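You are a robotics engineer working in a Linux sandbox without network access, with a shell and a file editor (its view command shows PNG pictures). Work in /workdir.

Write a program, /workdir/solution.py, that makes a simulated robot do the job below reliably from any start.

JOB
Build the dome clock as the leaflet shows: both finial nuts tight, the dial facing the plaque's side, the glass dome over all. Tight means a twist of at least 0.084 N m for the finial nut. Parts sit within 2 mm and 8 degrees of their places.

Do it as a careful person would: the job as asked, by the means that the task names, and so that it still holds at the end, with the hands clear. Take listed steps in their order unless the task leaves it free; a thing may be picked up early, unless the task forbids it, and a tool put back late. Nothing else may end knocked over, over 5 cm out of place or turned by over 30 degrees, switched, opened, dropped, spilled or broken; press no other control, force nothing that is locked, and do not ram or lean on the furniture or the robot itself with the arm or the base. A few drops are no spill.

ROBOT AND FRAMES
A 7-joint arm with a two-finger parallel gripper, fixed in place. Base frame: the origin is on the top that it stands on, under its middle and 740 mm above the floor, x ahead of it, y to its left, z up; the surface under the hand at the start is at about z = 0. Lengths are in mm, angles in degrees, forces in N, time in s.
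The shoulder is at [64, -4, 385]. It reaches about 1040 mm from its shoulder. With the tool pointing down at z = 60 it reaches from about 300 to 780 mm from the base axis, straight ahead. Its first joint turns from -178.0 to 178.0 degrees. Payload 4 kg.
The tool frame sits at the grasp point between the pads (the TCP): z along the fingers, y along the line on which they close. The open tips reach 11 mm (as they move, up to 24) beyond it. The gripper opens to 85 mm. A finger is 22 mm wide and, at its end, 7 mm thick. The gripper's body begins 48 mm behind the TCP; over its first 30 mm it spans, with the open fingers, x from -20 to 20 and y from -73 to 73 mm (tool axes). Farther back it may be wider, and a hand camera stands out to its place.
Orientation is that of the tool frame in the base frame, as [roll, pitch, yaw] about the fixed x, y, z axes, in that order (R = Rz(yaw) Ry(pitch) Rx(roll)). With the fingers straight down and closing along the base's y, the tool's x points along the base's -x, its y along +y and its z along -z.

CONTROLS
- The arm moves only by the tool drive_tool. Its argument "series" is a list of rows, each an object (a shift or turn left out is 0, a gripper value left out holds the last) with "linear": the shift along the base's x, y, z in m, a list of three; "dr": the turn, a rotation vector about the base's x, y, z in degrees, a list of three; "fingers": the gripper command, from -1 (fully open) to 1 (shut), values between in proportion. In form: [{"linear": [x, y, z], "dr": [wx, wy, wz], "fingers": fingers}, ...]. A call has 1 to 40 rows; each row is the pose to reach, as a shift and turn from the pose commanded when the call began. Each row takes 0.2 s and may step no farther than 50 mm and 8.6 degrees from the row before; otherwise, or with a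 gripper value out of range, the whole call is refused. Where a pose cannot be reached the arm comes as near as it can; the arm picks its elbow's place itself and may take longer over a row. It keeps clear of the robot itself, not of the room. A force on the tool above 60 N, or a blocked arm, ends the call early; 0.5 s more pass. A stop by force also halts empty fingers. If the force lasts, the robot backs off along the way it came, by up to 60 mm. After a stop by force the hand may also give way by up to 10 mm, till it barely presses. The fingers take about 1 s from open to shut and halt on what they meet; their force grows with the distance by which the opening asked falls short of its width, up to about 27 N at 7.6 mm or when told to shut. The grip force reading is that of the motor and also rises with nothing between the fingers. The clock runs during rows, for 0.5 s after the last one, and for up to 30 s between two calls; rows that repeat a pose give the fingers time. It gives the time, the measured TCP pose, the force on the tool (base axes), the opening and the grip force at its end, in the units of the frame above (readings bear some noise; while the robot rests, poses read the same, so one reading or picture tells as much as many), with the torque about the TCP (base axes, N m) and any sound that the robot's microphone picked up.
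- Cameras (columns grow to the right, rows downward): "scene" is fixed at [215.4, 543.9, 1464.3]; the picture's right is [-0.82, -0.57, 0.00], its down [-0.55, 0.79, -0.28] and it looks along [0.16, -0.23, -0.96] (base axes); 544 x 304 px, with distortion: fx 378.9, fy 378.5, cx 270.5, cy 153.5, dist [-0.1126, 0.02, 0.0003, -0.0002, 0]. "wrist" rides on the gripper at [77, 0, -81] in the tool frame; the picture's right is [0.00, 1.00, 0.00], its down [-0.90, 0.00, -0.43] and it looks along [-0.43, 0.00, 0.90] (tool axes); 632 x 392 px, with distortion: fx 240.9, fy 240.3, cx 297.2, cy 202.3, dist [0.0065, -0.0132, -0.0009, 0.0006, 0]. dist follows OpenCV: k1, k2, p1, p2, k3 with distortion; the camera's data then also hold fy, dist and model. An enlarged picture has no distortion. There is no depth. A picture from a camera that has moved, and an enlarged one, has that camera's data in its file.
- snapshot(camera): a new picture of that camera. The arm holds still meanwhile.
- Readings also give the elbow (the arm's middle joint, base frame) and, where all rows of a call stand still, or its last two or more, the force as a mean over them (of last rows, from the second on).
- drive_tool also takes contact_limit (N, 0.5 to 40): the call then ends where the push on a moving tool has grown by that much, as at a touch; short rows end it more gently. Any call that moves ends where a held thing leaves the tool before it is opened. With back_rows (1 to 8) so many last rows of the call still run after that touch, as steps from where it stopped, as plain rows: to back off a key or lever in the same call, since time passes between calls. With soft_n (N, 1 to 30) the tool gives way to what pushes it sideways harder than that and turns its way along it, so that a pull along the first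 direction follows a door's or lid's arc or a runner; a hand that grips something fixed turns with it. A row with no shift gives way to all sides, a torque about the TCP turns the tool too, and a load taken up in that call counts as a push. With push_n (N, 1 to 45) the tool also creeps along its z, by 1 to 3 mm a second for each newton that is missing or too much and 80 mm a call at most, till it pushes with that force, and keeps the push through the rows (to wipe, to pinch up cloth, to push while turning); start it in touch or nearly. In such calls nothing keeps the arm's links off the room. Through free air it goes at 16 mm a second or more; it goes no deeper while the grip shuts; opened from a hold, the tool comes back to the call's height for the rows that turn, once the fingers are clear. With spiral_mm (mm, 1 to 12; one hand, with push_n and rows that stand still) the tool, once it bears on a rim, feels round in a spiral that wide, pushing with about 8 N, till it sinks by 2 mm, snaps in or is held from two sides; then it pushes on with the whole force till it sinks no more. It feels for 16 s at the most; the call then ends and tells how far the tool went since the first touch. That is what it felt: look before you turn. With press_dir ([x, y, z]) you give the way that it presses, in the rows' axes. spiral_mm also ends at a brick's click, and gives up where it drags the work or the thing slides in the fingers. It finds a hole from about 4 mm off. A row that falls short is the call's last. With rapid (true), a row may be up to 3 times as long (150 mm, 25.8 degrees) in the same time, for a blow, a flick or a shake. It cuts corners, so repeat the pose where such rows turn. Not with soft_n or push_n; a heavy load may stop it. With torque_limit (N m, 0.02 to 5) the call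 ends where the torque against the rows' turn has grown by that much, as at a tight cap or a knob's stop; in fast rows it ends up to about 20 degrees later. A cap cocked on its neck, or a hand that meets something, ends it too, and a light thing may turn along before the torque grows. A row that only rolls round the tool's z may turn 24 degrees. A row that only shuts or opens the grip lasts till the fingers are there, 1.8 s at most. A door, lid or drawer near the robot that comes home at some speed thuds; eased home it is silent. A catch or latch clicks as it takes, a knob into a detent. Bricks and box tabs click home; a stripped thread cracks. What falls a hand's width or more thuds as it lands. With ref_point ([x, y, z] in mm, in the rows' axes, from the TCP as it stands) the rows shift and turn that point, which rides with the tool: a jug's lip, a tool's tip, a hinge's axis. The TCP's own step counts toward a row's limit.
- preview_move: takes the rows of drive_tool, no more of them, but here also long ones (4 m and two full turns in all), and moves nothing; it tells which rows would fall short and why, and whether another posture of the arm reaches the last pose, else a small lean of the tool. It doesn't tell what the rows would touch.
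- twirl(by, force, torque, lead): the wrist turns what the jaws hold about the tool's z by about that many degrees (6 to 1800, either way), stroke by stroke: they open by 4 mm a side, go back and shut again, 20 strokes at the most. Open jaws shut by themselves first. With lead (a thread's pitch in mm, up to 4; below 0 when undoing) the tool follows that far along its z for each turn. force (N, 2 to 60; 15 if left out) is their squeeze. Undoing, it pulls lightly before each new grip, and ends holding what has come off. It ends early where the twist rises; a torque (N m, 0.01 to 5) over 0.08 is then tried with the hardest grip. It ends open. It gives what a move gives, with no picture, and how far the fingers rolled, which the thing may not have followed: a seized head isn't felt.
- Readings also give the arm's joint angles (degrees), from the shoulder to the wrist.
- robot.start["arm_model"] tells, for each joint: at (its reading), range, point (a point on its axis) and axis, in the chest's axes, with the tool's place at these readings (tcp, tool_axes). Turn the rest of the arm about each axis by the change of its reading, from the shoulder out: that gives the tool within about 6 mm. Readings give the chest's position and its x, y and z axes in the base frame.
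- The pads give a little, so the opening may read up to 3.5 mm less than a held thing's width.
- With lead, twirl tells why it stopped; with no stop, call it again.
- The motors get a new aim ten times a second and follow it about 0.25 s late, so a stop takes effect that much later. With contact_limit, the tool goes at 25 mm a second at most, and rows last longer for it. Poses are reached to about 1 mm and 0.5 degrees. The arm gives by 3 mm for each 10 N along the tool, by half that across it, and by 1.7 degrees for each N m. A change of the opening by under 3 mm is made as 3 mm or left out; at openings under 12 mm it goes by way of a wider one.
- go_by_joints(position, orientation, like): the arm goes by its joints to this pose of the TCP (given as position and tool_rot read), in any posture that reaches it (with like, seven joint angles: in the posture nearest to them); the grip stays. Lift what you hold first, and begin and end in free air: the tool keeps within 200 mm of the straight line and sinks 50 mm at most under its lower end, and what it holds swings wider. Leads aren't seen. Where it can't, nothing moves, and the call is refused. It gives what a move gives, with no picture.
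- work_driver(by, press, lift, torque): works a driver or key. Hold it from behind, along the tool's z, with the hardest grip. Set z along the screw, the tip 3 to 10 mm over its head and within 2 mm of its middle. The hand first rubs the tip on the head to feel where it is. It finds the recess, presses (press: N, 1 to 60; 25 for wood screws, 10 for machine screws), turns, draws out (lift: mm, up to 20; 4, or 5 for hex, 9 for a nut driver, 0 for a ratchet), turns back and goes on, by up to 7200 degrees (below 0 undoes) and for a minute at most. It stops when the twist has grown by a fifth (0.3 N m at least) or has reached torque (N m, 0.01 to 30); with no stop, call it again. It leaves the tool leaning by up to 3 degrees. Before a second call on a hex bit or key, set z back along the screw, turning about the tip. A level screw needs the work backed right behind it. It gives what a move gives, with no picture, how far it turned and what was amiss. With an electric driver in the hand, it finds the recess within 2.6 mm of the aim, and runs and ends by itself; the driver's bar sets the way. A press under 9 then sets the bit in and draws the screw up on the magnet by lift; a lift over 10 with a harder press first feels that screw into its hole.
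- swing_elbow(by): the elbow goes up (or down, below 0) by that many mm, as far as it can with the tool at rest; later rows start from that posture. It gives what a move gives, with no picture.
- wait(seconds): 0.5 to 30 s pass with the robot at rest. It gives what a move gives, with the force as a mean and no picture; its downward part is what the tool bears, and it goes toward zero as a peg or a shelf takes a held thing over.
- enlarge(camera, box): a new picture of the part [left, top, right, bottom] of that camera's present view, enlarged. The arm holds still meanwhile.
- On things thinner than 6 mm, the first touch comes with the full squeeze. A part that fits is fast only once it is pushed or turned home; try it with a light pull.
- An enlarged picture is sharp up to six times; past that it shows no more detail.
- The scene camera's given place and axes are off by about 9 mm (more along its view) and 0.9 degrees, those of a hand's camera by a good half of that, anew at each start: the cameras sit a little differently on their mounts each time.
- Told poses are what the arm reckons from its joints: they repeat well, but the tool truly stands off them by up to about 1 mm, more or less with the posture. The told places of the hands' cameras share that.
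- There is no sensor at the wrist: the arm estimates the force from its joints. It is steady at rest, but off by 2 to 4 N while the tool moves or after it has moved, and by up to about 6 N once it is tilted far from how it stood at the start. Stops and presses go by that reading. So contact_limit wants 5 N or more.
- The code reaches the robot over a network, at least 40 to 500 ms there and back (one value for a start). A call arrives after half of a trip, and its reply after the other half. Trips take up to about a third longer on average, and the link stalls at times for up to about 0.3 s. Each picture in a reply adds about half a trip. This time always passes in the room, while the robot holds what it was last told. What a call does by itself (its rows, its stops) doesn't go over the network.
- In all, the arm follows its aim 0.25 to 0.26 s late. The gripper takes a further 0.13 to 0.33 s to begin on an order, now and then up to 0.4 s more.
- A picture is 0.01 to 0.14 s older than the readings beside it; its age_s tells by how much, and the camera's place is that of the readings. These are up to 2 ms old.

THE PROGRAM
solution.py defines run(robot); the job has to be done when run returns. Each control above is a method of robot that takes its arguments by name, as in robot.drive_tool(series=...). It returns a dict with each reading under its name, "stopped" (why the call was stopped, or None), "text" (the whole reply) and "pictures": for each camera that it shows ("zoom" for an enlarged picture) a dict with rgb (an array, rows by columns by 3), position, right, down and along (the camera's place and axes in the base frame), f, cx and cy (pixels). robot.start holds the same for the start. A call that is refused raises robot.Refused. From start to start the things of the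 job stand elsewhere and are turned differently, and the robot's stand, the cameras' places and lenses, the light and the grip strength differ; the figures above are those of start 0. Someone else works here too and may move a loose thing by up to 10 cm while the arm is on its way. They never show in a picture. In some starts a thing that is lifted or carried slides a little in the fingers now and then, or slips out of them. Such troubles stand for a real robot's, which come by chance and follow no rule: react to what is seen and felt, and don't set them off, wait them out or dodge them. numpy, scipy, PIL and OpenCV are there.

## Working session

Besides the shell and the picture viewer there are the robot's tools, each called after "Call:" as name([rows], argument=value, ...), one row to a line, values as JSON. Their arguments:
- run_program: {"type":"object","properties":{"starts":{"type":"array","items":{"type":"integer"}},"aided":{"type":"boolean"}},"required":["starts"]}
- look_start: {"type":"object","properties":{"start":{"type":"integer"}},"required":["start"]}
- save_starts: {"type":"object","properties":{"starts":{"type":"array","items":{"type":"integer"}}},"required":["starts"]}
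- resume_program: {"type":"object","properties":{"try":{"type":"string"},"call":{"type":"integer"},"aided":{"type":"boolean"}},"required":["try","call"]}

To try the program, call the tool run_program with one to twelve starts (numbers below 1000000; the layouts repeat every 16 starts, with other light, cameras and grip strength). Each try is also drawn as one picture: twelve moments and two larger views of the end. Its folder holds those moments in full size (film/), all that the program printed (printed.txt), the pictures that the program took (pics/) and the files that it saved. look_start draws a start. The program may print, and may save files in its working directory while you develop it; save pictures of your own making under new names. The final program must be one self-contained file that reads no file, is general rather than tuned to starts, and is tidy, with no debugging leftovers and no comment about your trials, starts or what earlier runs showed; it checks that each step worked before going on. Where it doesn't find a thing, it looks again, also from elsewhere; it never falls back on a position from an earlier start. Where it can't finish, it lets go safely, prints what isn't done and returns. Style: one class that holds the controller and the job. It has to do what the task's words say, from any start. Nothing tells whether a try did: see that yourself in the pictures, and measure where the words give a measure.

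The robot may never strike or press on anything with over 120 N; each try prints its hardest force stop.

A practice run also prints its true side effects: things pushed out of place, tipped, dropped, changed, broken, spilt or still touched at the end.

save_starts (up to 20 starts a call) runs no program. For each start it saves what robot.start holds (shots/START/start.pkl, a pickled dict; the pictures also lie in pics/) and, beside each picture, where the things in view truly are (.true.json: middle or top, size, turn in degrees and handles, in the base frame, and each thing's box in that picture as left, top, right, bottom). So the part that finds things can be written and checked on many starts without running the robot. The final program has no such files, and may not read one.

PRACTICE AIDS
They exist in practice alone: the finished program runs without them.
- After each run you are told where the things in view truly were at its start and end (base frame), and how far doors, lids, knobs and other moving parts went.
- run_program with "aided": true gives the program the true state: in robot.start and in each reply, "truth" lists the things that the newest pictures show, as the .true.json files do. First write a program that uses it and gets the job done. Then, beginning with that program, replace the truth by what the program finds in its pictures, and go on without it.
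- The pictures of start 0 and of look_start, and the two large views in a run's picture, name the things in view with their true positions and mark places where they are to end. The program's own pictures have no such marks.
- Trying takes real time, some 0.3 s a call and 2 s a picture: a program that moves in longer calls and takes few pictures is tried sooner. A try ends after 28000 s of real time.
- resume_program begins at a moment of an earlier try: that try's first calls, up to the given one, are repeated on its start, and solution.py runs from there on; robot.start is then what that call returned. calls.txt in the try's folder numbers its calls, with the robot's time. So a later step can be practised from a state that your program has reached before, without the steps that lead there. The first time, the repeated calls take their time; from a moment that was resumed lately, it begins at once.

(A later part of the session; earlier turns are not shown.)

```bash
cd /workdir && wc -l dev/p*.py && cat dev/p1.py && cat dev/p2.py
```

```text
   205 dev/p1.py
   208 dev/p2.py
   139 dev/p3.py
   233 dev/p4.py
    72 dev/p4b.py
   441 dev/p5.py
   279 dev/p6.py
   160 dev/p7.py
   102 dev/patch.py
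    27 dev/patch_stock.py
    13 dev/patch_survey.py
  1879 total
"""Builds the dome clock of the leaflet with a 7-joint arm, a parallel gripper and a hand camera.

Every part has a small solid model. The models are fitted to the edges in enlarged pictures, on the
table, in the fingers and on the clock, and the same models keep the hand clear of its surroundings.
Lengths are in mm and angles in degrees; a pose is a 4 x 4 matrix in the robot's base frame.
"""
from functools import lru_cache
from itertools import combinations, product
from types import SimpleNamespace

import cv2
import numpy as np
import scipy.fft
from scipy import ndimage
from scipy.spatial import ConvexHull
from scipy.spatial.distance import cdist
from scipy.spatial.transform import Rotation

X, Y, Z = np.eye(3)


class Record(SimpleNamespace):
    """A bundle of named values that is equal only to itself."""

    __eq__, __hash__ = object.__eq__, object.__hash__


class Trouble(Exception):
    """A step did not go as planned."""


# ---------------------------------------------------------------------------------------- poses

def unit(v):
    return np.asarray(v, float) / max(np.linalg.norm(v), 1e-12)


def shift(*v):
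    """The pose that only translates, by a vector or by three numbers."""
    T = np.eye(4)
    T[:3, 3] = np.ravel(v)
    return T


def turn(axis, degrees=None):
    """The pose that only rotates, about an axis or by a rotation vector in degrees."""
    T = np.eye(4)
    vector = np.radians(axis) if degrees is None else unit(axis) * np.radians(degrees)
    T[:3, :3] = cv2.Rodrigues(np.asarray(vector, float))[0]
    return T


def frame(x, z, origin=(0, 0, 0)):
    """The pose with this z axis and an x axis as near to the given one as can be."""
    T = shift(origin)
    z = unit(z)
    y = unit(np.cross(z, x))
    T[:3, :3] = np.column_stack([np.cross(y, z), y, z])
    return T


def swing(a, b):
    """The smallest rotation that takes direction a to direction b."""
    axis = np.cross(a, b)
    return turn(axis if np.linalg.norm(axis) > 1e-9 else np.cross(a, [0.6, 0.7, 0.4]), angle(a, b))


def inverse(T):
    U = np.eye(4)
    U[:3, :3] = T[:3, :3].T
    U[:3, 3] = -T[:3, :3].T @ T[:3, 3]
    return U


def placed(T, origin):
    """T with its origin put elsewhere."""
    return shift(np.asarray(origin, float) - T[:3, 3]) @ T


def carry(T, points):
    return np.asarray(points, float) @ T[:3, :3].T + T[:3, 3]


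def twist(A, B):
    """The rotation vector, in degrees, that turns pose A into pose B."""
    return Rotation.from_matrix(B[:3, :3] @ A[:3, :3].T).as_rotvec(degrees=True)


def angle(a, b):
    return np.degrees(np.arccos(np.clip(unit(a) @ unit(b), -1, 1)))


def bearing(v):
    return np.degrees(np.arctan2(v[1], v[0]))


def heading(degrees):
    return turn(Z, degrees)[:3, 0]


def wrap(degrees, period=360):
    return (degrees + period / 2) % period - period / 2


def pointing(towards, lean=0, origin=(0, 0, 0)):
    """The tool pointing down with its camera towards a bearing; a positive lean raises the camera."""
    return frame(heading(towards), -Z, origin) @ turn(Y, lean)


# --------------------------------------------------------------------------------- solid models

def lathe(*profile, at=np.eye(4), sides=36):
    """The corners of a convex solid of revolution with the profile (radius, height), ..."""
    a = np.arange(sides) * 2 * np.pi / sides
    grown = 1 + (np.pi / sides) ** 2 / 3
    return carry(at, [(r * grown * np.cos(t), r * grown * np.sin(t), z) for r, z in profile for t in a])


def prism(outline, low, high, at=np.eye(4)):
    return carry(at, [(x, y, z) for x, y in outline for z in (low, high)])


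def block(x0, x1, y0, y1, z0, z1, at=np.eye(4)):
    return prism([(x0, y0), (x1, y0), (x1, y1), (x0, y1)], z0, z1, at)


def bore(at, radius, bevel=0.0, owner=0):
    """The rims of a hole that opens along the z axis of a pose, as (start, end, normal, owner) edges."""
    a = np.arange(25) * 2 * np.pi / 24
    out = np.column_stack([np.cos(a), np.sin(a), 0 * a])
    rims = [(out * (radius + bevel), np.tile(Z, (25, 1)))]
    if bevel:
        rims.append((out * radius - Z * bevel, (Z - out) / np.sqrt(2)))
    return [(carry(at, p[:-1]), carry(at, p[1:]), n[:-1] @ at[:3, :3].T, owner) for p, n in rims]


def window(at, x, y):
    """The rim of a rectangular opening, given by half its sides, as edges like those of a bore."""
    corners = carry(at, [(x, y, 0), (-x, y, 0), (-x, -y, 0), (x, -y, 0)])
    return [(corners, np.roll(corners, 1, axis=0), np.tile(at[:3, 2], (4, 1)), 0)]


def model(solids, bores=(), glass=(), grain=2.5):
    """A model made of convex solids: their faces, their edges and points spread over their surface."""
    hulls, edges, cloud = [], [], []
    for index, corners in enumerate([*solids, *glass]):
        hull = ConvexHull(corners)
        normals = hull.equations[:, :3]
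        face, side = np.nonzero(hull.neighbors > np.arange(len(normals))[:, None])
        other = hull.neighbors[face, side]
        bend = np.sum(normals[face] * normals[other], axis=1)
        ends = [corners[hull.simplices[face, (side + k) % 3]] for k in (1, 2)]
        real = bend < 0.99999
        edges.append((ends[0][real], ends[1][real], normals[face][real], normals[other][real],
                      bend[real] < 0.95, np.full(real.sum(), index)))
        low, high = corners.min(axis=0), corners.max(axis=0)
        hulls.append(Record(corners=corners[hull.vertices], planes=np.unique(hull.equations.round(5), axis=0),
                            low=low, high=high, middle=(low + high) / 2, radius=np.linalg.norm(high - low) / 2,
                            opaque=index < len(solids)))
        triangles = corners[hull.simplices]
        steps = np.ceil(np.linalg.norm(triangles - np.roll(triangles, 1, axis=1), axis=2).max(axis=1) / grain)
        for n in np.unique(steps).astype(int):
            i, j = np.triu_indices(n + 1)
            cloud.append((np.column_stack([i, j - i, n - j]) / n @ triangles[steps == n]).reshape(-1, 3))
    for a, b, normal, owner in (rim for hole in bores for rim in hole):
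        edges.append((a, b, normal, normal, np.ones(len(a), bool), np.full(len(a), owner)))
    a, b, left, right, sharp, owner = (np.concatenate(column) for column in zip(*edges))
    corners = np.concatenate([hull.corners for hull in hulls])
    cloud = np.concatenate([corners, *cloud])
    cloud = cloud[np.unique(np.floor(cloud / grain) @ [1, 1e3, 1e6], return_index=True)[1]]
    middle = (corners.min(axis=0) + corners.max(axis=0)) / 2
    return Record(hulls=hulls, a=a, b=b, left=left, right=right, sharp=sharp, owner=owner, cloud=cloud,
                  corners=corners, middle=middle, radius=np.linalg.norm(corners - middle, axis=1).max())


def hidden(points, eye, shape, T=np.eye(4), margin=0.0, owner=None, glass=False):
    """Which of the points a model at pose T hides from the eye."""
    back = inverse(T)
    points, eye = carry(back, points), carry(back, eye)
    rays = eye - points
    covered = np.zeros(len(points), bool)
    length = np.sum(rays * rays, axis=1)

    def passing(body):
        along = np.clip(np.sum((body.middle - points) * rays, axis=1) / length, 0, 1)
        return np.linalg.norm(points + rays * along[:, None] - body.middle, axis=1) < body.radius + 2 * max(margin, 0)

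    for index, hull in enumerate(shape.hulls if passing(shape).any() else ()):
        near = passing(hull) & ~covered & (owner != index)
        if (hull.opaque or glass) and near.any():
            slope = rays[near] @ hull.planes[:, :3].T
            slope[np.abs(slope) < 1e-9] = 1e-9
            cut = (margin - points[near] @ hull.planes[:, :3].T - hull.planes[:, 3]) / slope
            enter = np.where(slope < 0, cut, 0).max(axis=1).clip(0, None)
            covered[near] = enter < np.where(slope > 0, cut, 1).min(axis=1).clip(None, 1)
    return covered



def touches(shape, T, cloud, margin, below):
    """Whether a model, at pose T or straight above it, comes within a margin of points not well below all of it."""
    corners = carry(T, shape.corners)
    low, high = corners.min(axis=0) - [2 * margin, 2 * margin, below], corners.max(axis=0) + [2 * margin, 2 * margin, 1e4]
    near = cloud[np.all((cloud > low) & (cloud < high), axis=1)]
    return len(near) > 0 and hidden(near, T[:3, 3] - 1e6 * Z, shape, T, margin, glass=True).any()

# ---------------------------------------------------------------------------------------- things

ROD, PIN_CIRCLE, PLATE_TOP, BOARD_TOP = 39.05, 22.0, 19.5, 9.0
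OVER, FACING = turn(X, 180), turn(X, 90)
SIDES = (1, -1)


class Kind:
    """A kind of thing. Its origin lies on its axis, where it sits on the part below it.

    period: the turn about its axis that leaves it unchanged; 0 if it is round.
    holds: where the pads take it, as (point, bearing of the closing axis, width, depths of the fingertips).
    rests: the attitudes in which to look for it, as (tilt, turn about its own axis).
    paint: for those of its solids that don't have its colour, how far they differ: 0 if uncertain, -1 if plainly.
    host, entry: the kind of part that guides it to its seat, and from how far above the seat.
    settles: the tilt from which it still comes to stand upright when it is let go.
    """

    def __init__(self, name, shape, period=0, holds=(), rests=((0, 0),), colour="brass", paint=(),
                 host=None, entry=0.0, settles=5.0):
        self.name, self.shape, self.period, self.holds, self.rests = name, shape, period, holds, rests
        self.colour, self.paint = colour, dict(paint)
        self.host, self.entry, self.settles = host, entry, settles

    def nearest(self, goal, T):
        """Of the poses that its symmetry makes equal to a goal, the one nearest to pose T."""
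        spin = bearing((inverse(goal) @ swing(T[:3, 2], goal[:3, 2]) @ T)[:3, 0])
        return goal @ turn(Z, spin - wrap(spin, self.period) if self.period else spin)

    def variants(self, T):
        """Poses that its symmetry makes equal to pose T, among them those with a level y axis."""
        if not self.period:
            T = frame(Z if abs(T[2, 2]) < 0.999 else X, T[:3, 2], T[:3, 3])
        return [T @ turn(Z, spin) for spin in range(0, 360, self.period or 15)]


def tilts(*angles, spins=(0,)):
    return [(0, 0)] + [(tilt, spin) for tilt in angles for spin in spins]


def pin(radius, low, high, x=0.0, y=0.0, bevel=0.9):
    return lathe((radius, low), (radius, high - bevel), (radius - bevel, high), at=shift(x, y, 0), sides=20)


BASE = Kind("base", model(
    [lathe((64, 0), (64, 7), (58.1, 13.4), sides=72), lathe((49.3, 13.4), (49.3, 17.3), (47.75, 19.5), sides=72),
     pin(4, 19.5, 23.4), block(-17.1, 17.1, -65.7, -60, 0.6, 9)]
    + [pin(2.5, 19.5, 98.7, s * ROD, bevel=1.2) for s in SIDES]), 360, paint={0: -0.5, 4: 0, 5: 0})
CUP = Kind("guard cup", model(
    [lathe((10, 0), (10, 5)), lathe((12, 5), (12, 11.6), (11, 12.8))],
    [bore(shift(0, 0, 12.8), 2.75, 1.3, 1), bore(OVER, 4.3, 0.8)]),
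    holds=[(8.3 * Z, 90, 23.5, (4.5, 3))], rests=tilts(25, 45, 68, 90, 115, 150, 180),
    host=BASE, entry=3.9, settles=35)
CARRIER = Kind("pendulum carrier", model(
    [lathe((1.7, 0), (2.5, 0.9), (2.5, 38)), lathe((7, 8), (7, 11.3), (5.5, 12.9)), pin(1.6, 51.8, 58, bevel=0.4),
     lathe((4.5, 37.8), (6.25, 39.3), (6.25, 50), (4.5, 51.8))]
    + [carry(turn(Z, a), solid) for a in (45, 135, 225, 315) for solid in (
        block(0, PIN_CIRCLE, -2.05, 2.05, 8.1, 10.4), pin(1.8, 10.6, 19.3, PIN_CIRCLE),
        lathe((4.95, 8), (4.95, 10.6), at=shift(PIN_CIRCLE, 0, 0), sides=24))]), 90,
    holds=[(44.5 * Z, spin, 12, (7, 4)) for spin in range(0, 90, 15)], rests=tilts(22, 45, 70, 90, 112, spins=(0, 45)),
    host=CUP, entry=8.0, settles=25)
BALL = Kind("pendulum ball", model(
    [lathe(*[(8.5 * np.sin(t), 7.5 - 8.5 * np.cos(t)) for t in np.linspace(0.49, 3.07, 18)])], [bore(OVER, 2.1, 0.8)]),
    holds=[(7.5 * Z, 90, 16, (4.5, 3, 2))], host=CARRIER, entry=8.7, settles=10)
PLINTH = Kind("column plinth", model(
    [lathe((7.25, 0), (8.8, 1.7), (8.8, 8.3), (7.25, 10))], [bore(shift(0, 0, 10), 2.8, 0.9), bore(OVER, 2.8, 0.9)]),
    holds=[(5 * Z, 90, 16.5, (3.3, 2, 1))], rests=tilts(25, 46, 68, 90), host=BASE, entry=79.2, settles=35)
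COLUMN = Kind("fluted column", model(
    [lathe((5.87, 0), (5.87, 55.9)), lathe((6.25, 2.8), (6.25, 53.1))], [bore(shift(0, 0, 55.9), 2.8), bore(OVER, 2.8)]),
    holds=[(45 * Z, 90, 12, (10, 3.5))], rests=tilts(75, 90), colour="ivory", host=BASE, entry=69.2)
PLATFORM = Kind("platform", model(
    [prism([(s * (ROD + 8.05 * np.cos(t)), 8.05 * np.sin(t)) for s in SIDES for t in np.linspace(-1.31, 1.31, 11)]
           + [(s * 19.2, k * 13.05) for s in SIDES for k in SIDES], 0, 4)] + [pin(2, 4, 11.8, s * 12) for s in SIDES],
    [bore(shift(s * ROD, 0, 2) @ T @ shift(0, 0, 2), 2.75) for s in SIDES for T in (np.eye(4), OVER)]), 180,
    holds=[(2 * Z, 90, 26, (5, 1))], rests=tilts(15, spins=(0, 90)) + [(90, 90), (150, 90)],
    host=BASE, entry=13.2, settles=60)
NUT = Kind("finial nut", model(
    [lathe((6.4, 0), (7.15, 0.8), (7.15, 10.3), (6.4, 11.1)), lathe((3, 11.1), (3, 13.3)),
     lathe((3.4, 13.3), (5, 14.2), (4.5, 17.2), (0.3, 25.3))], [bore(OVER, 2.75, 0.9)]),
    holds=[(5.5 * Z, 90, 13.5, (3.8, 2.5, 1.5))], rests=tilts(65, 90, 115), host=PLATFORM, entry=9.2, settles=25)
MOVEMENT = Kind("movement", model(
    [block(-22, 22, -12, 12, 0, 50), lathe((26, 13.5), (26, 16.3), at=shift(0, 0, 28.2) @ FACING, sides=48)],
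    [bore(shift(s * 10, 0, 50), 1.95) for s in SIDES] + [bore(shift(s * 12, 0, 0) @ OVER, 2.25) for s in SIDES]
    + [window(shift(s * 22, 0, 26) @ turn(Y, s * 90), 16, 10.4) for s in SIDES]
    + [bore(shift(0, -16.3, 28.2) @ FACING, 24.6, owner=1)]), 360,
    holds=[(46 * Z, side, 44, (13, 8)) for side in (0, 180)]
    + [(30 * Z - 2.15 * Y, side, 28.3, (7, 1)) for side in (90, 270)],
    rests=tilts(22, 68, 88, 110, spins=(0, 90, 180, 270)) + [(180, 0)], paint={1: -0.3},
    host=PLATFORM, entry=7.8, settles=15)
CREST = Kind("crest", model(
    [prism([(s * x, z) for s in SIDES for x, z in ((17, 0), (17, 4.8), (6.3, 12.5))], -2.05, 2.05, FACING),
     lathe((6.5, -1.98), (6.5, 1.98), at=shift(0, 0, 13) @ FACING)]
    + [lathe((5.05, -1.98), (5.05, 1.98), at=shift(s * 14, 0, 5) @ FACING) for s in SIDES]
    + [lathe((0.9, -6), (1.65, -5.2), (1.65, 0), at=shift(s * 10, 0, 0), sides=16) for s in SIDES],
    [bore(shift(x, 0, z) @ turn(X, s * 90) @ shift(0, 0, 2.1), r) for s in SIDES
     for x, z, r in ((0, 13, 3), (14, 5, 2), (-14, 5, 2))]), 180,
    holds=[(11 * Z, 90, 4, (5,)), (5 * Z, 0, 38, (3, 1))], rests=[(0, 0), (90, 90), (70, 90), (110, 90)],
    host=MOVEMENT, entry=6.0, settles=10)
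DOME = Kind("glass dome", model(
    [lathe((5.7, 154), (5.7, 163.5)), lathe((9.6, 163.5), (10.9, 164.8), (10.9, 174.4), (8, 177.8))],
    glass=[lathe((51, 2.7), *[(51 * np.cos(t), 107 + 49 * np.sin(t)) for t in np.linspace(0, 1.45, 9)], sides=48),
           lathe((53.4, 0), (53.4, 2.7), sides=48)], grain=5),
    holds=[(169.5 * Z, 90, 21.5, (7,))], host=BASE, entry=146.0)
LEFT_BOARD = Kind("pendulum board", model(
    [block(-94.5, 94.5, -114.5, 114.5, 0, BOARD_TOP), pin(8, 9, 21, 47, -14.5), pin(3.7, 9, 12, 64.8, -84.5)]
    + [solid for x in (-69.3, -19.3) for solid in [pin(2.3, 9, 16, x, 26)] + [
        part for y in (-34.5, -84.5) for part in (pin(4.5, 9, 15, x, y), pin(1.7, 15, 22, x, y))]], grain=3.5), 360)
RIGHT_BOARD = Kind("movement board", model(
    [block(-74.5, 74.5, -114.5, 114.5, 0, BOARD_TOP)] + [pin(2.2, 9, 16, x, -89) for x in (-45.5, 4.5)]
    + [block(x - 3, x + 3, -38, -22, 9, 19) for x in (-27, 25)] + [pin(4, 9, 20, x, 29.7) for x in (33.3, 53.3)],
    grain=3.5), 360)
LEAFLET = Kind("leaflet", model(
    [prism([(0, 0), (0, 3.3), (151, 266), (193, 0)], -212, 212, frame(Y, X))], grain=7), 360)
STAND = Kind("stand", model(
    [lathe((111, 0), (111, 70)), block(-95, 122, -134, 217, 66, 101), lathe((36, 100), (36, 700), at=shift(-50, 165, 0)),
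     lathe((46, 100), (46, 440), at=shift(60, 0, 0))], grain=6))
HOLDERS = [(LEFT_BOARD, COLUMN, shift(-45.7, 85.5, 9)), (LEFT_BOARD, COLUMN, shift(29.3, 85.5, 9)),
           (RIGHT_BOARD, PLATFORM, shift(-0.9, -29.8, 19)), (RIGHT_BOARD, CREST, shift(43.3, 29.7, 20.1))]
BOARDS = (LEFT_BOARD, RIGHT_BOARD)
STEPS = ([(CUP, shift(0, 0, 19.5)), (CARRIER, shift(0, 0, 24.7))]
         + [(BALL, turn(Z, a) @ shift(PIN_CIRCLE, 0, 35.3)) for a in (45, 225, 135, 315)]
         + [(part, shift(s * ROD, 0, z)) for part, z in ((PLINTH, 19.5), (COLUMN, 29.5)) for s in SIDES]
         + [(PLATFORM, shift(0, 0, 85.5))] + [(NUT, shift(s * ROD, 0, 89.5)) for s in SIDES]
         + [(MOVEMENT, shift(0, 0, 89.5)), (CREST, shift(0, 0, 139.5)), (DOME, shift(0, 0, 13.7))])


# --------------------------------------------------------------------------------- hand and arm

SHOULDER = np.array([60.0, 0.0, 384.8])
UPPER_ARM, FOREARM, WRIST = 420.8, 314.3, 309.5
MAST = 86.0  # beyond this angle of the first joint the upper arm nears the mast on the robot's stand


def fingertip(gap):
    """How far the fingertips reach beyond the TCP at an opening."""
    return np.sqrt(57.5 ** 2 - (gap / 2 - 5.7) ** 2) - 33


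@lru_cache(None)
def hand(gap, whole=True):
    """The gripper in the tool frame, whole or only as far as its own camera sees it."""
    y, z = gap / 2, fingertip(gap)
    side = frame(Y, X)
    links = [([(y, z), (y + 7.5, z), (y + 7.5, z - 37.5), (y, z - 37.5)], 11),
             ([(y + 7, z - 7), (y + 13, z - 7), (y + 19, z - 35), (y + 7, z - 35)], 9),
             ([(y, z - 40), (y + 8, z - 36), (y + 17, z - 38), (y + 17, z - 50), (y + 1, z - 56)], 15),
             ([(y + 16, z - 41), (y + 31, z - 43), (y + 34, z - 52), (y / 5 + 63, z - 92), (30, -88)], 13),
             ([(y * 0.8 + 1, z * 0.75 - 51), (y * 0.8 + 14, z * 0.75 - 51), (24, -80), (5, -80)], 20)]
    solids = [prism([(s * a, b) for a, b in outline], -half, half, side) for outline, half in links for s in (1, -1)]
    solids.append(block(-20, 20, -40, 40, -80, -50))
    if whole:
        solids += [lathe((36, -74), (46, -105), (48, -355), sides=12), block(56, 108, -24, 24, -114, -70),
                   block(0, 77, -49, 49, -192, -130), block(-64, 0, -26, 26, -143, -103)]
    return model(solids, grain=50)


def posture(T, near):
    """Joint angles, well within their ranges, that put the tool at a pose, and how awkward they are.

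    There are none for a pose from which the wrist could not rise past the shoulder.
    """
    wrist = T[:3, 3] - WRIST * T[:3, 2] - SHOULDER
    span = np.linalg.norm(wrist)
    best = None, np.inf
    if span > 726 or np.linalg.norm(np.maximum(wrist, [-np.inf, -np.inf, 0])) < 262:
        return best
    elbow = np.degrees(np.arccos((span ** 2 - UPPER_ARM ** 2 - FOREARM ** 2) / (2 * UPPER_ARM * FOREARM)))
    for swivel in (0, 15, -15, 30, -30, 45, -45):
        bent = turn(Z, -swivel) @ turn(Y, elbow)
        v = UPPER_ARM * Z + FOREARM * bent[:3, 2]
        out = wrist[0] ** 2 + wrist[1] ** 2 - v[1] ** 2
        if out < 40 ** 2 or abs(swivel) > best[1]:
            continue
        first = bearing(wrist) - bearing([out ** 0.5, v[1]])
        second = bearing([wrist[2], out ** 0.5]) - bearing([v[2], v[0]])
        rest = (turn(Z, first) @ turn(Y, second) @ bent)[:3, :3].T @ T[:3, :3] * [-1, -1, 1]
        a, b = bearing(rest[:, 2]), angle(rest[:, 2], Z)
        c = bearing(((turn(Z, a) @ turn(Y, b))[:3, :3].T @ rest)[:, 0])
        for fifth, sixth, seventh in ((-a, b, -c), (180 - a, -b, 180 - c)):
            q = wrap(np.array([first, second, swivel, elbow, fifth, sixth, seventh]))
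            cost = abs(swivel) + 0.3 * abs(q[4]) + max(0, 12 - abs(q[5])) + 0.05 * np.abs(q - near).sum()
            if np.all(np.abs(q) < [160, 116, 90, 144, 150, 110, 163]) and q[0] < MAST and cost < best[1]:
                best = q, cost
    return best


def limbs(q):
    """The elbow's and the wrist's places and the tool's pose at some joint angles."""
    elbow = shift(SHOULDER) @ turn(Z, q[0]) @ turn(Y, q[1]) @ turn(Z, -q[2]) @ shift(Z * UPPER_ARM)
    wrist = elbow @ turn(Y, q[3]) @ turn(Z, -q[4]) @ shift(Z * FOREARM)
    return elbow[:3, 3], wrist[:3, 3], wrist @ turn(Y, q[5]) @ turn(Z, 180 - q[6]) @ shift(Z * WRIST)


def nudged(q, T):
    """Joint angles near to q that come close to a pose near to theirs."""
    for _ in range(3):
        here = limbs(q)[2]
        gaps = [np.r_[U[:3, 3] - here[:3, 3], 5 * twist(here, U)] for U in [T] + [limbs(q + e)[2] for e in np.eye(7)]]
        q = q + np.linalg.lstsq(np.vstack([np.transpose(gaps[1:]), 0.5 * np.eye(7)]), np.r_[gaps[0], np.zeros(7)])[0]
    return q


def passes(elbow, wrist, cloud):
    """Whether the forearm stays clear of a cloud of points, leaving out those on the robot's own stand."""
    points = cloud[(cloud[:, 2] > min(elbow[2], wrist[2]) - 60) & (np.hypot(cloud[:, 0], cloud[:, 1]) > 220)] - wrist
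    along = np.clip(points @ unit(elbow - wrist), 0, FOREARM)
    return not np.any(np.linalg.norm(points - along[:, None] * unit(elbow - wrist), axis=1) < 60)
```

```bash
cd /workdir && cat dev/p5.py
```

```text
# ------------------------------------------------------------------------------------ the worker

SEEN = 0.22
EMPTY = 1.0
MARGIN = 12.0
LOOSE_TOP = 72.0
SIGHT = unit([-0.57, 0, 0.82])
TORQUE, PITCH = 0.13, 0.8
DOME_ENTRY = 6.1
LEVEL = (30, 30, 0.05, 0.02, 0.02, 15)


class Thing:
    """Something on the table. Its seat is its pose on the clock's base, once it has been put there."""

    def __init__(self, kind, pose):
        self.kind, self.pose, self.seat = kind, pose, None
        self.staged = False


class Clockmaker:
    """Controls the arm and builds the clock."""

    def __init__(self, robot):
        self.robot = robot
        self.held = self.grip = None
        self.read(robot.start)
        self.lenses = robot.start["pictures"]
        self.lens = self.lenses["wrist"]
        self.mount = inverse(self.tool) @ camera_pose(self.lens)
        self.mounts = []
        self.correction = self.mat = np.eye(4)
        self.table, self.wall = np.array([-np.inf, np.inf]), np.inf
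        self.things = [Thing(STAND, np.eye(4))]
        self.floor = 0.0
        self.lost, self.shunned = [], []
        self.dice = np.random.default_rng(1)

    # ------------------------------------------------------------------------------- moving

    def read(self, reply, aim=None):
        """Takes in a reply. The aim is the pose that the arm is now told to hold, if it got there."""
        self.tool = shift(reply["position"])
        self.tool[:3, :3] = Rotation.from_euler("xyz", reply["tool_rot"], degrees=True).as_matrix()
        self.gap = reply["finger_gap"]
        self.joints = np.array(reply["joint angles"], float)
        self.force = np.array(reply["contact_force"], float)
        stopped = reply.get("stopped")
        if aim is not None and not stopped and np.linalg.norm(aim[:3, 3] - self.tool[:3, 3]) > 5:
            stopped = "it fell short"
        if stopped and aim is not None:
            self.shunned.append(aim)
        self.aim = self.tool if stopped or aim is None else aim
        thing = self.held
        if thing and (stopped or self.gap > EMPTY):
            thing.pose = self.tool @ self.grip.hold
        if thing and self.gap <= EMPTY:
            self.held = self.grip = None
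            self.lose(thing)
            raise Trouble(f"the {thing.kind.name} slipped out of the fingers")
        return stopped

    def glide(self, goal, step=25.0, **options):
        """Moves the tool along a straight line. Returns why it was stopped, if it was."""
        way, rotation = goal[:3, 3] - self.aim[:3, 3], twist(self.aim, goal)
        count = min(38, int(max(np.linalg.norm(way) / step, np.linalg.norm(rotation) / 6)) + 1)
        shares = np.minimum(np.arange(1, count + 3) / count, 1)
        rows = [{"linear": (way * s / 1000).tolist(), "dr": (rotation * s).tolist()} for s in shares]
        return self.read(self.robot.drive_tool(series=rows, **options), goal)

    def lower(self, goal, step):
        """Glides until the tool touches something. The force reading is rough, so a touch has to be felt twice."""
        return self.glide(goal, step, contact_limit=7) and self.glide(goal, step, contact_limit=7)

    def misgivings(self, T):
        """A cost for a pose of the tool that is like those which it has failed to get to."""
        return 40 * sum(np.linalg.norm((T - U)[:2, 3]) < 30 and np.abs(T - U)[:3, :3].max() < 0.3 for U in self.shunned)

    def rise(self, height, step=25.0):
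        self.check(self.glide(shift(Z * height) @ self.aim, step))

    def withdraw(self):
        """Rises until the fingers can open and shut freely."""
        cloud = self.obstacles()
        for height in range(0, 240, 15):
            if all(self.clear(shift(Z * height) @ self.aim, gap, cloud, grip=self.grip) for gap in (10, 50, 85)):
                break
        if height:
            self.glide(shift(Z * height) @ self.aim)

    def open_to(self, gap):
        if abs(gap - self.gap) > 1.5:
            self.read(self.robot.drive_tool(series=[{"fingers": float(np.clip(1 - gap / 42.5, -1, 1))}]), self.aim)

    def obstacles(self, but=()):
        """Points on everything that the hand has to keep clear of."""
        return np.concatenate([carry(thing.pose, thing.kind.shape.cloud) for thing in self.things
                               if thing is not self.held and thing not in but])

    def over_table(self, points, margin):
        """Which points lie over the known part of the table, grown by a margin, and short of the wall behind it."""
        local = carry(inverse(self.mat), points)[..., :2]
        return np.all((local > self.table[0] - margin) & (local < self.table[1] + margin), axis=-1) & (local[..., 1] < self.wall)

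    def clear(self, tool, gap, cloud, margin=MARGIN, below=MARGIN, grip=None):
        """Whether the hand, and the held thing if its grip is given, can come straight down to a pose."""
        for shape, T in [(hand(round(gap)), tool)] + ([(self.held.kind.shape, tool @ grip.hold)] if grip else []):
            corners = carry(T, shape.corners)
            if np.any(corners[:, 2] - below < np.maximum(self.floor, self.support(corners, 2))):
                return False
            near_arm = (np.linalg.norm((corners - SHOULDER)[:, :2], axis=1) < 85) & (corners[:, 2] > 90)
            if near_arm.any() or not self.over_table(corners, 100).all():
                return False
            if touches(shape, T, cloud, margin, below):
                return False
        return True

    def stand_off(self, T, cloud):
        """Where to rise from a pose or to come down to it: at the pose itself or, close to the robot, farther out."""
        out = (T[:3, 3] - SHOULDER) * [1, 1, 0]
        for _ in range(int(190 - np.linalg.norm(out)) // 10 if T[2, 3] < 150 else 0):
            farther = shift(10 * unit(out) + 4 * Z) @ T
            if not self.clear(farther, self.gap, cloud, 1, 1, self.grip):
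                break
            T = farther
        return T

    def route(self, goal):
        """The lowest clear way to a pose: the poses to glide to first, the joint angles and poses to pass, and the last glides."""
        cloud = self.obstacles()
        ends = [self.stand_off(T, cloud) for T in (self.aim, goal)]
        low = min(T[2, 3] for T in ends)
        for level in [low, *np.arange(low // 25 * 25 + 25, 520, 25)]:
            start, end = (shift(Z * max(0.0, level - T[2, 3])) @ T for T in ends)
            before = [T for T, previous in ((ends[0], self.aim), (start, ends[0])) if not np.allclose(T, previous)]
            first = nudged(self.joints, start) if before else self.joints
            last = posture(end, first)[0]
            if last is None or before and posture(start, first)[0] is None:
                continue
            error = start[:3, 3] - limbs(first)[2][:3, 3]
            count = int(np.abs(last - first).max() / 4 + np.linalg.norm(end[:3, 3] - start[:3, 3]) / 15) + 2
            way = []
            for share in np.linspace(0, 1, count):
                joints = first + share * (last - first)
                elbow, wrist, tool = limbs(joints)
                tool = shift((1 - share) * error) @ tool
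                if not (self.clear(tool, self.gap, cloud, grip=self.grip) and passes(elbow, wrist, cloud)):
                    break
                way.append((joints, tool))
            else:
                pieces = int(np.abs(last - first).max() / 70) + 1
                after = [goal] if ends[1] is goal else [ends[1], goal]
                return before, [way[round(k * (count - 1) / pieces)] for k in range(1, pieces + 1)], after
        raise Trouble("there is no clear way for the arm")

    def travel(self, goal):
        """Goes up, across and down to a pose, clear of everything that is known."""
        before, way, after = self.route(goal)
        for _ in range(3):
            if before:
                for T in before:
                    self.check(self.glide(shift(Z) @ T))
                before, way, after = self.route(goal)
        for joints, tool in way:
            orientation = Rotation.from_matrix(tool[:3, :3]).as_euler("xyz", degrees=True)
            try:
                reply = self.robot.go_by_joints(position=tool[:3, 3].tolist(), orientation=orientation.tolist(),
                                                like=joints.tolist())
            except self.robot.Refused as refusal:
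                self.shunned.append(goal)
                raise Trouble(f"the arm refused a move: {refusal}")
            self.check(self.read(reply, tool))
        for T in after:
            self.check(self.glide(T))

    def reach(self, goal):
        """Travels to a pose if there is a clear way to it, and tells whether there was."""
        try:
            self.route(goal)
        except Trouble:
            return False
        self.travel(goal)
        return True

    def check(self, stopped):
        if stopped:
            raise Trouble(f"a move was stopped: {stopped}")

    # ------------------------------------------------------------------------------ looking

    def picture(self, box=None, camera="wrist"):
        """An undistorted view of a box of a camera's picture, or of all of it."""
        height, width = self.lenses[camera]["rgb"].shape[:2]
        box = [0, 0, width, height] if box is None else [int(v) for v in box]
        shot = self.robot.enlarge(camera=camera, box=box)["pictures"]["zoom"]
        told = camera_pose(shot)
        on_hand = camera == "wrist"
        if on_hand:
            self.mounts.append(inverse(self.tool) @ told)
            self.tool = told @ inverse(self.mount)
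        return Record(rgb=np.asarray(shot["rgb"]), told=told, pose=told @ self.correction if on_hand else told,
                      f=shot["f"], centre=np.array([shot["cx"], shot["cy"]]),
                      blockers=[(hand(round(self.gap), False), self.tool, 0.8)] if on_hand else [])

    def close_up(self, place, size):
        """An enlarged view of what lies within some distance of a place."""
        lens = Record(pose=self.tool @ self.mount @ self.correction, f=self.lens["f"],
                      centre=np.array([self.lens["cx"], self.lens["cy"]]))
        pixel, depth = project(lens, place)
        whole = np.array(self.lens["rgb"].shape[1::-1])
        half = whole * np.clip(size * lens.f / depth / whole[1], 1 / 12, 1 / 2)
        pixel = np.clip(pixel, half, whole - half)
        return self.picture(np.r_[pixel - half, pixel + half])

    def look(self, place, size, count, slant, distance, but=(), seen=()):
        """Enlarged views of a place from several sides, if possible at a slant from the vertical and at a distance."""
        cloud, others = self.obstacles(), self.others(*but)
        target = place + size / 3 * np.array([[0, 0, 0], X, -X, Y, -Y])
        options = []
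        for towards, lean, farther in product(range(0, 360, 15), range(-40, 61, 10), (1, 1.25, 1.6)):
            T = pointing(towards, lean)
            sight = T[:3, :3] @ SIGHT
            T = placed(T, place - farther * distance * sight - T[:3, :3] @ self.mount[:3, 3])
            cost = abs(angle(sight, -Z) - slant) + 30 * (farther - 1) + 0.2 * max(lean, 0)
            if cost < 60:
                joints, awkward = posture(T, self.joints)
                options += [(cost + 0.3 * awkward + self.misgivings(T), T, sight, joints)] * (joints is not None)
        views, apart = [], 1.6 * slant * np.sin(np.pi / max(count, 3))
        while options and len(views) < count:
            sights = [place - view.pose[:3, 3] for view in [*seen, *views]]
            options.sort(key=lambda o: -o[0] - 0.03 * np.abs(o[3] - self.joints).sum()
                         - sum(max(0.0, apart - angle(o[2], sight)) for sight in sights))
            while options:
                _, T, _, _ = options.pop()
                eye = carry(T, self.mount[:3, 3])
                if (self.clear(T, self.gap, cloud, grip=self.grip)
                        and not any(hidden(target, eye, shape, at).sum() > 1 for shape, at, _ in others) and self.reach(T)):
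                    views.append(self.close_up(place, size))
                    break
        return views

    def overlook(self, place, towards, height=340):
        """Takes the hand high over a place, or as near to that as it comes with ease."""
        out = (np.asarray(place) - SHOULDER) * [1, 1, 0]
        place = SHOULDER * [1, 1, 0] + unit(out) * np.clip(np.linalg.norm(out), 310, 620) + Z * height
        poses = [pointing(towards + extra, 0, place) for extra in (0, 15, -15, 30, -30)]
        self.travel(min(poses, key=lambda T: posture(T, self.joints)[1] + angle(T[:3, 0], heading(towards)) / 2))

    def survey(self):
        """Pictures of the whole work place from above everything on it."""
        stations = [(x, -50 * s, 90 * s) for s in SIDES for x in (-260, 0, 260)] + [(-100, 0, 0), (100, 0, 180)]
        stations = [(carry(self.mat, [x, y, 0]), bearing(self.mat[:3, 0]) + towards) for x, y, towards in stations]
        stations.sort(key=lambda station: wrap(station[1] - bearing(station[0] - SHOULDER)))
        views, aside = [], self.dice.uniform(-25, 25, 3) * [1, 1, 0]
        self.floor = 280.0
        for place, towards in stations:
            self.overlook(place + aside, towards)
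            views += [self.picture(box) for box in self.tiles()]
        self.floor = 0.0
        return views

    def get_bearings(self):
        """Finds the work mat, surveys the table and calibrates the hand camera. Returns the views of the survey."""
        self.floor = 280.0
        self.open_to(85)
        wide = [self.picture(camera="scene"), self.picture()]
        away = shift(SHOULDER) @ turn(Z, min(MAST - 15 - self.joints[0], 0)) @ shift(-SHOULDER)
        self.glide(shift(Z * (360 - self.aim[2, 3])) @ away @ self.aim)
        centre = find_mat(wide)[0][:3, 3]
        for extra in (120, 0, -120):
            self.overlook(centre, bearing(centre - SHOULDER) + extra, 360)
            wide.append(self.picture())
        self.mat, self.wood = find_mat(wide)
        views = wide[2:] + self.survey()
        mount = np.mean(self.mounts[:4] + self.mounts[4::4], axis=0)
        self.mount = frame(mount[:3, 0], mount[:3, 2], mount[:3, 3])
        self.correction, spots = calibrate(views)
        self.table = np.percentile((spots - self.mat[:2, 3]) @ self.mat[:2, :2], [0.3, 99.7], axis=0)
        for view in views:
            view.pose = view.told @ self.correction
        return views

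    def tiles(self):
        """The whole picture of the hand camera, and three boxes that show its clear part twice as large."""
        height, width = self.lens["rgb"].shape[:2]
        corners = [(0, 0.08 * height), (0.45 * width, 0.08 * height), (0.22 * width, 0.4 * height)]
        return [None] + [(x, y, x + width / 2, y + height / 2) for x, y in corners]

    # ------------------------------------------------------------------------ knowing the place

    def others(self, *but):
        """The known things that may hide something, as models, poses and margins."""
        return [(thing.kind.shape, thing.pose, -0.5 if thing.kind in BOARDS else 1.0) for thing in self.things
                if thing is not self.held and thing not in but]

    def support(self, points, margin=0.0):
        """The height of what things would lie on at some points: the table or a board."""
        height = np.zeros(np.shape(points)[:-1])
        for thing in self.things:
            if thing.kind in BOARDS:
                local = np.abs(carry(inverse(thing.pose), points)[..., :2])
                height[np.all(local < thing.kind.shape.hulls[0].high[:2] + margin, axis=-1)] = BOARD_TOP
        return height

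    def the(self, kind):
        """The one thing of a kind."""
        for thing in self.things:
            if thing.kind is kind:
                return thing
        raise Trouble(f"the {kind.name} has not been found")

    def clock(self):
        """The base and the parts that are seated on it."""
        return [thing for thing in self.things if thing.seat is not None]

    def missing(self):
        """The kinds of the parts whose places aren't known, one for each part."""
        kinds = [BASE] + [kind for kind, _ in STEPS]
        for thing in self.things:
            if thing.kind in kinds:
                kinds.remove(thing.kind)
        return kinds

    def standing(self, kind, T, views):
        """The pose of a thing that stands level near pose T, and the share of its edges that the views confirm."""
        views = best_views(views, carry(T, kind.shape.middle), self.others())
        return fit(kind.shape, T, views, self.others(), (6, 3, 1.5, 0.8), LEVEL, count=300)[:2]

    def find_boards(self, views):
        """Finds the two boards, and the parts that stand in their holders."""
        points = grid(-420, 421, -138, 139, 3.0, BOARD_TOP, self.mat)
        scores = consensus(views, "wood", self.wood, points, self.others())
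        for board in BOARDS:
            a, b = board.shape.hulls[0].high[:2]
            options = []
            for T in patches(scores, points, lambda x, y: np.maximum(abs(x) - a, abs(y) - b), 10, range(-90, 90, 4)):
                for spin in (0, 180):
                    pose, share = self.standing(board, T @ turn(Z, spin), views)
                    parts = [(part, *self.standing(part, pose @ at, views)) for owner, part, at in HOLDERS if owner is board]
                    options.append((share + np.mean([part[2] for part in parts]), pose, parts))
            _, pose, parts = max(options, key=lambda option: option[0])
            self.things += [Thing(board, pose)] + [Thing(part, T) for part, T, share in parts if share > SEEN]
            scores[self.support(points) > 0] = -1

    def find_leaflet(self, views):
        points = grid(-520, 520, -480, 480, 3.0, 0, self.mat)
        scores = consensus(views, "ivory", self.wood, points, self.others())
        guesses = patches(scores, points, lambda x, y: np.maximum(abs(x) - 212, np.where(y < 20, -y, 99)), 20,
                          range(-40, 41, 2))
        pose, _ = max((self.standing(LEAFLET, T, views) for T in guesses), key=lambda option: option[1])
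        self.things.append(Thing(LEAFLET, pose))
        self.wall = carry(inverse(self.mat) @ pose, LEAFLET.shape.corners)[:, 1].max()

    def find_dome(self, views, points):
        """Looks for the dome by its knob."""
        points = points + DOME.holds[0][0]
        scores = consensus(views, "brass", self.wood, points, self.others())
        options = [self.standing(DOME, T, views) for T in patches(scores, points, lambda x, y: np.hypot(x, y) - 11, 10, [0])]
        pose, share = max(options, key=lambda option: option[1])
        if share > SEEN:
            self.things.append(Thing(DOME, pose))

    def find_base(self, views, points):
        """Looks for the clock's base by its brass plate and its plaque."""
        points = points + Z * PLATE_TOP
        scores = consensus(views, "brass", self.wood, points, self.others())
        for T in patches(scores, points, lambda x, y: np.hypot(x, y) - 48, 12, [0]):
            T = self.standing(BASE, T, views)[0]
            ring = np.array([[T[:3, 3] + 63 * heading(degrees) + 8 * Z for degrees in range(360)]])
            plaque = ndimage.uniform_filter1d(consensus(views, "brass", self.wood, ring)[0], 33, mode="wrap").argmax()
            pose, share = self.standing(BASE, shift(T[:3, 3]) @ turn(Z, plaque + 90), views)
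            if share > SEEN:
                self.things.append(Thing(BASE, pose))
                self.things[-1].seat = np.eye(4)
                return

    def find_clock(self):
        """Finds the base again after it has been moved, with all that is on it."""
        base, clock = self.the(BASE), self.clock()
        self.floor = 40 + max(-lowest(thing.kind.shape, OVER @ thing.pose) for thing in clock)
        views = self.look(base.pose[:3, 3], 190, 4, 22, 450, but=self.things)
        self.floor = 0.0
        rest = [thing for thing in self.things if thing not in clock]
        self.things = list(rest)
        self.find_base(views, grid(-200, 200, -200, 200, 2.5, 0, base.pose))
        found, self.things = self.clock(), rest + clock
        if found:
            self.note(base, found[0].pose)

    def blobs(self, views, points, colour):
        """Where the views agree on a colour that no known thing explains, as middles and areas, largest first."""
        scores = consensus(views, colour, self.wood, points + (7 + self.support(points))[..., None] * Z, self.others())
        scores[~self.over_table(points, 15)] = -1
        labels, count = ndimage.label(ndimage.gaussian_filter(scores, 0.8) > -0.3)
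        cell = np.linalg.norm(points[0, 1] - points[0, 0]) ** 2
        found = [(points[labels == label].mean(axis=0), np.sum(labels == label) * cell) for label in range(1, count + 1)
                 if scores[labels == label].max() > 0]
        return sorted((blob for blob in found if blob[1] > 45), key=lambda blob: -blob[1])

    def identify(self, spot, kinds, size):
        """Looks closely at a spot and notes which of some kinds of thing is there."""
        views = self.look(spot + (0.4 * size + self.support(spot)) * Z, size, 3, 40, 215)
        spots = [spot + Z * height for height in {float(self.support(spot, 12 * s)) for s in SIDES}]
        found = len(views) > 1 and recognise(kinds, spots, views, self.others(), self.wood)
        if found and found.share > SEEN:
            if found.kind in (BALL, PLINTH, COLUMN) and found.pose[2, 2] < 0:
                found.pose = found.pose @ shift(2 * found.kind.shape.middle) @ OVER
            self.things.append(Thing(found.kind, found.pose))
            return self.things[-1]

    def scan(self, views, points):
        """Looks for the missing parts wherever the views show something new, within a grid of points on the table."""
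        if BASE in self.missing():
            self.find_base(views, points)
        if DOME in self.missing():
            self.find_dome(views, points)
        empty = [np.full(3, np.inf)]
        self.floor = LOOSE_TOP
        for colour in ["brass"] * 3 + ["ivory"]:
            if any(kind.colour == colour for kind in self.missing()):
                for spot, area in self.blobs(views, points, colour)[:20]:
                    kinds = [kind for kind in dict.fromkeys(self.missing()) if kind not in (BASE, DOME)
                             and kind.colour == colour and (kind is COLUMN or 0.33 * kind.shape.radius ** 2 < area)]
                    size = 8 + 1.3 * max((kind.shape.radius for kind in kinds), default=0)
                    if kinds and cdist([spot], empty).min() > 5 and not self.identify(spot, kinds, size):
                        empty.append(spot)
        self.floor = 0.0

    def take_stock(self):
        """Finds everything on the table, with further surveys if something is missing."""
        del self.things[1:]
        views, points = self.get_bearings(), grid(-620, 620, -480, 480, 2.5, 0, self.mat)
        self.find_leaflet(views)
        self.find_base(views, points)
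        self.find_boards(views)
        self.scan(views, points)
        for _ in range(2):
            if self.missing():
                self.scan(self.survey(), points)
```

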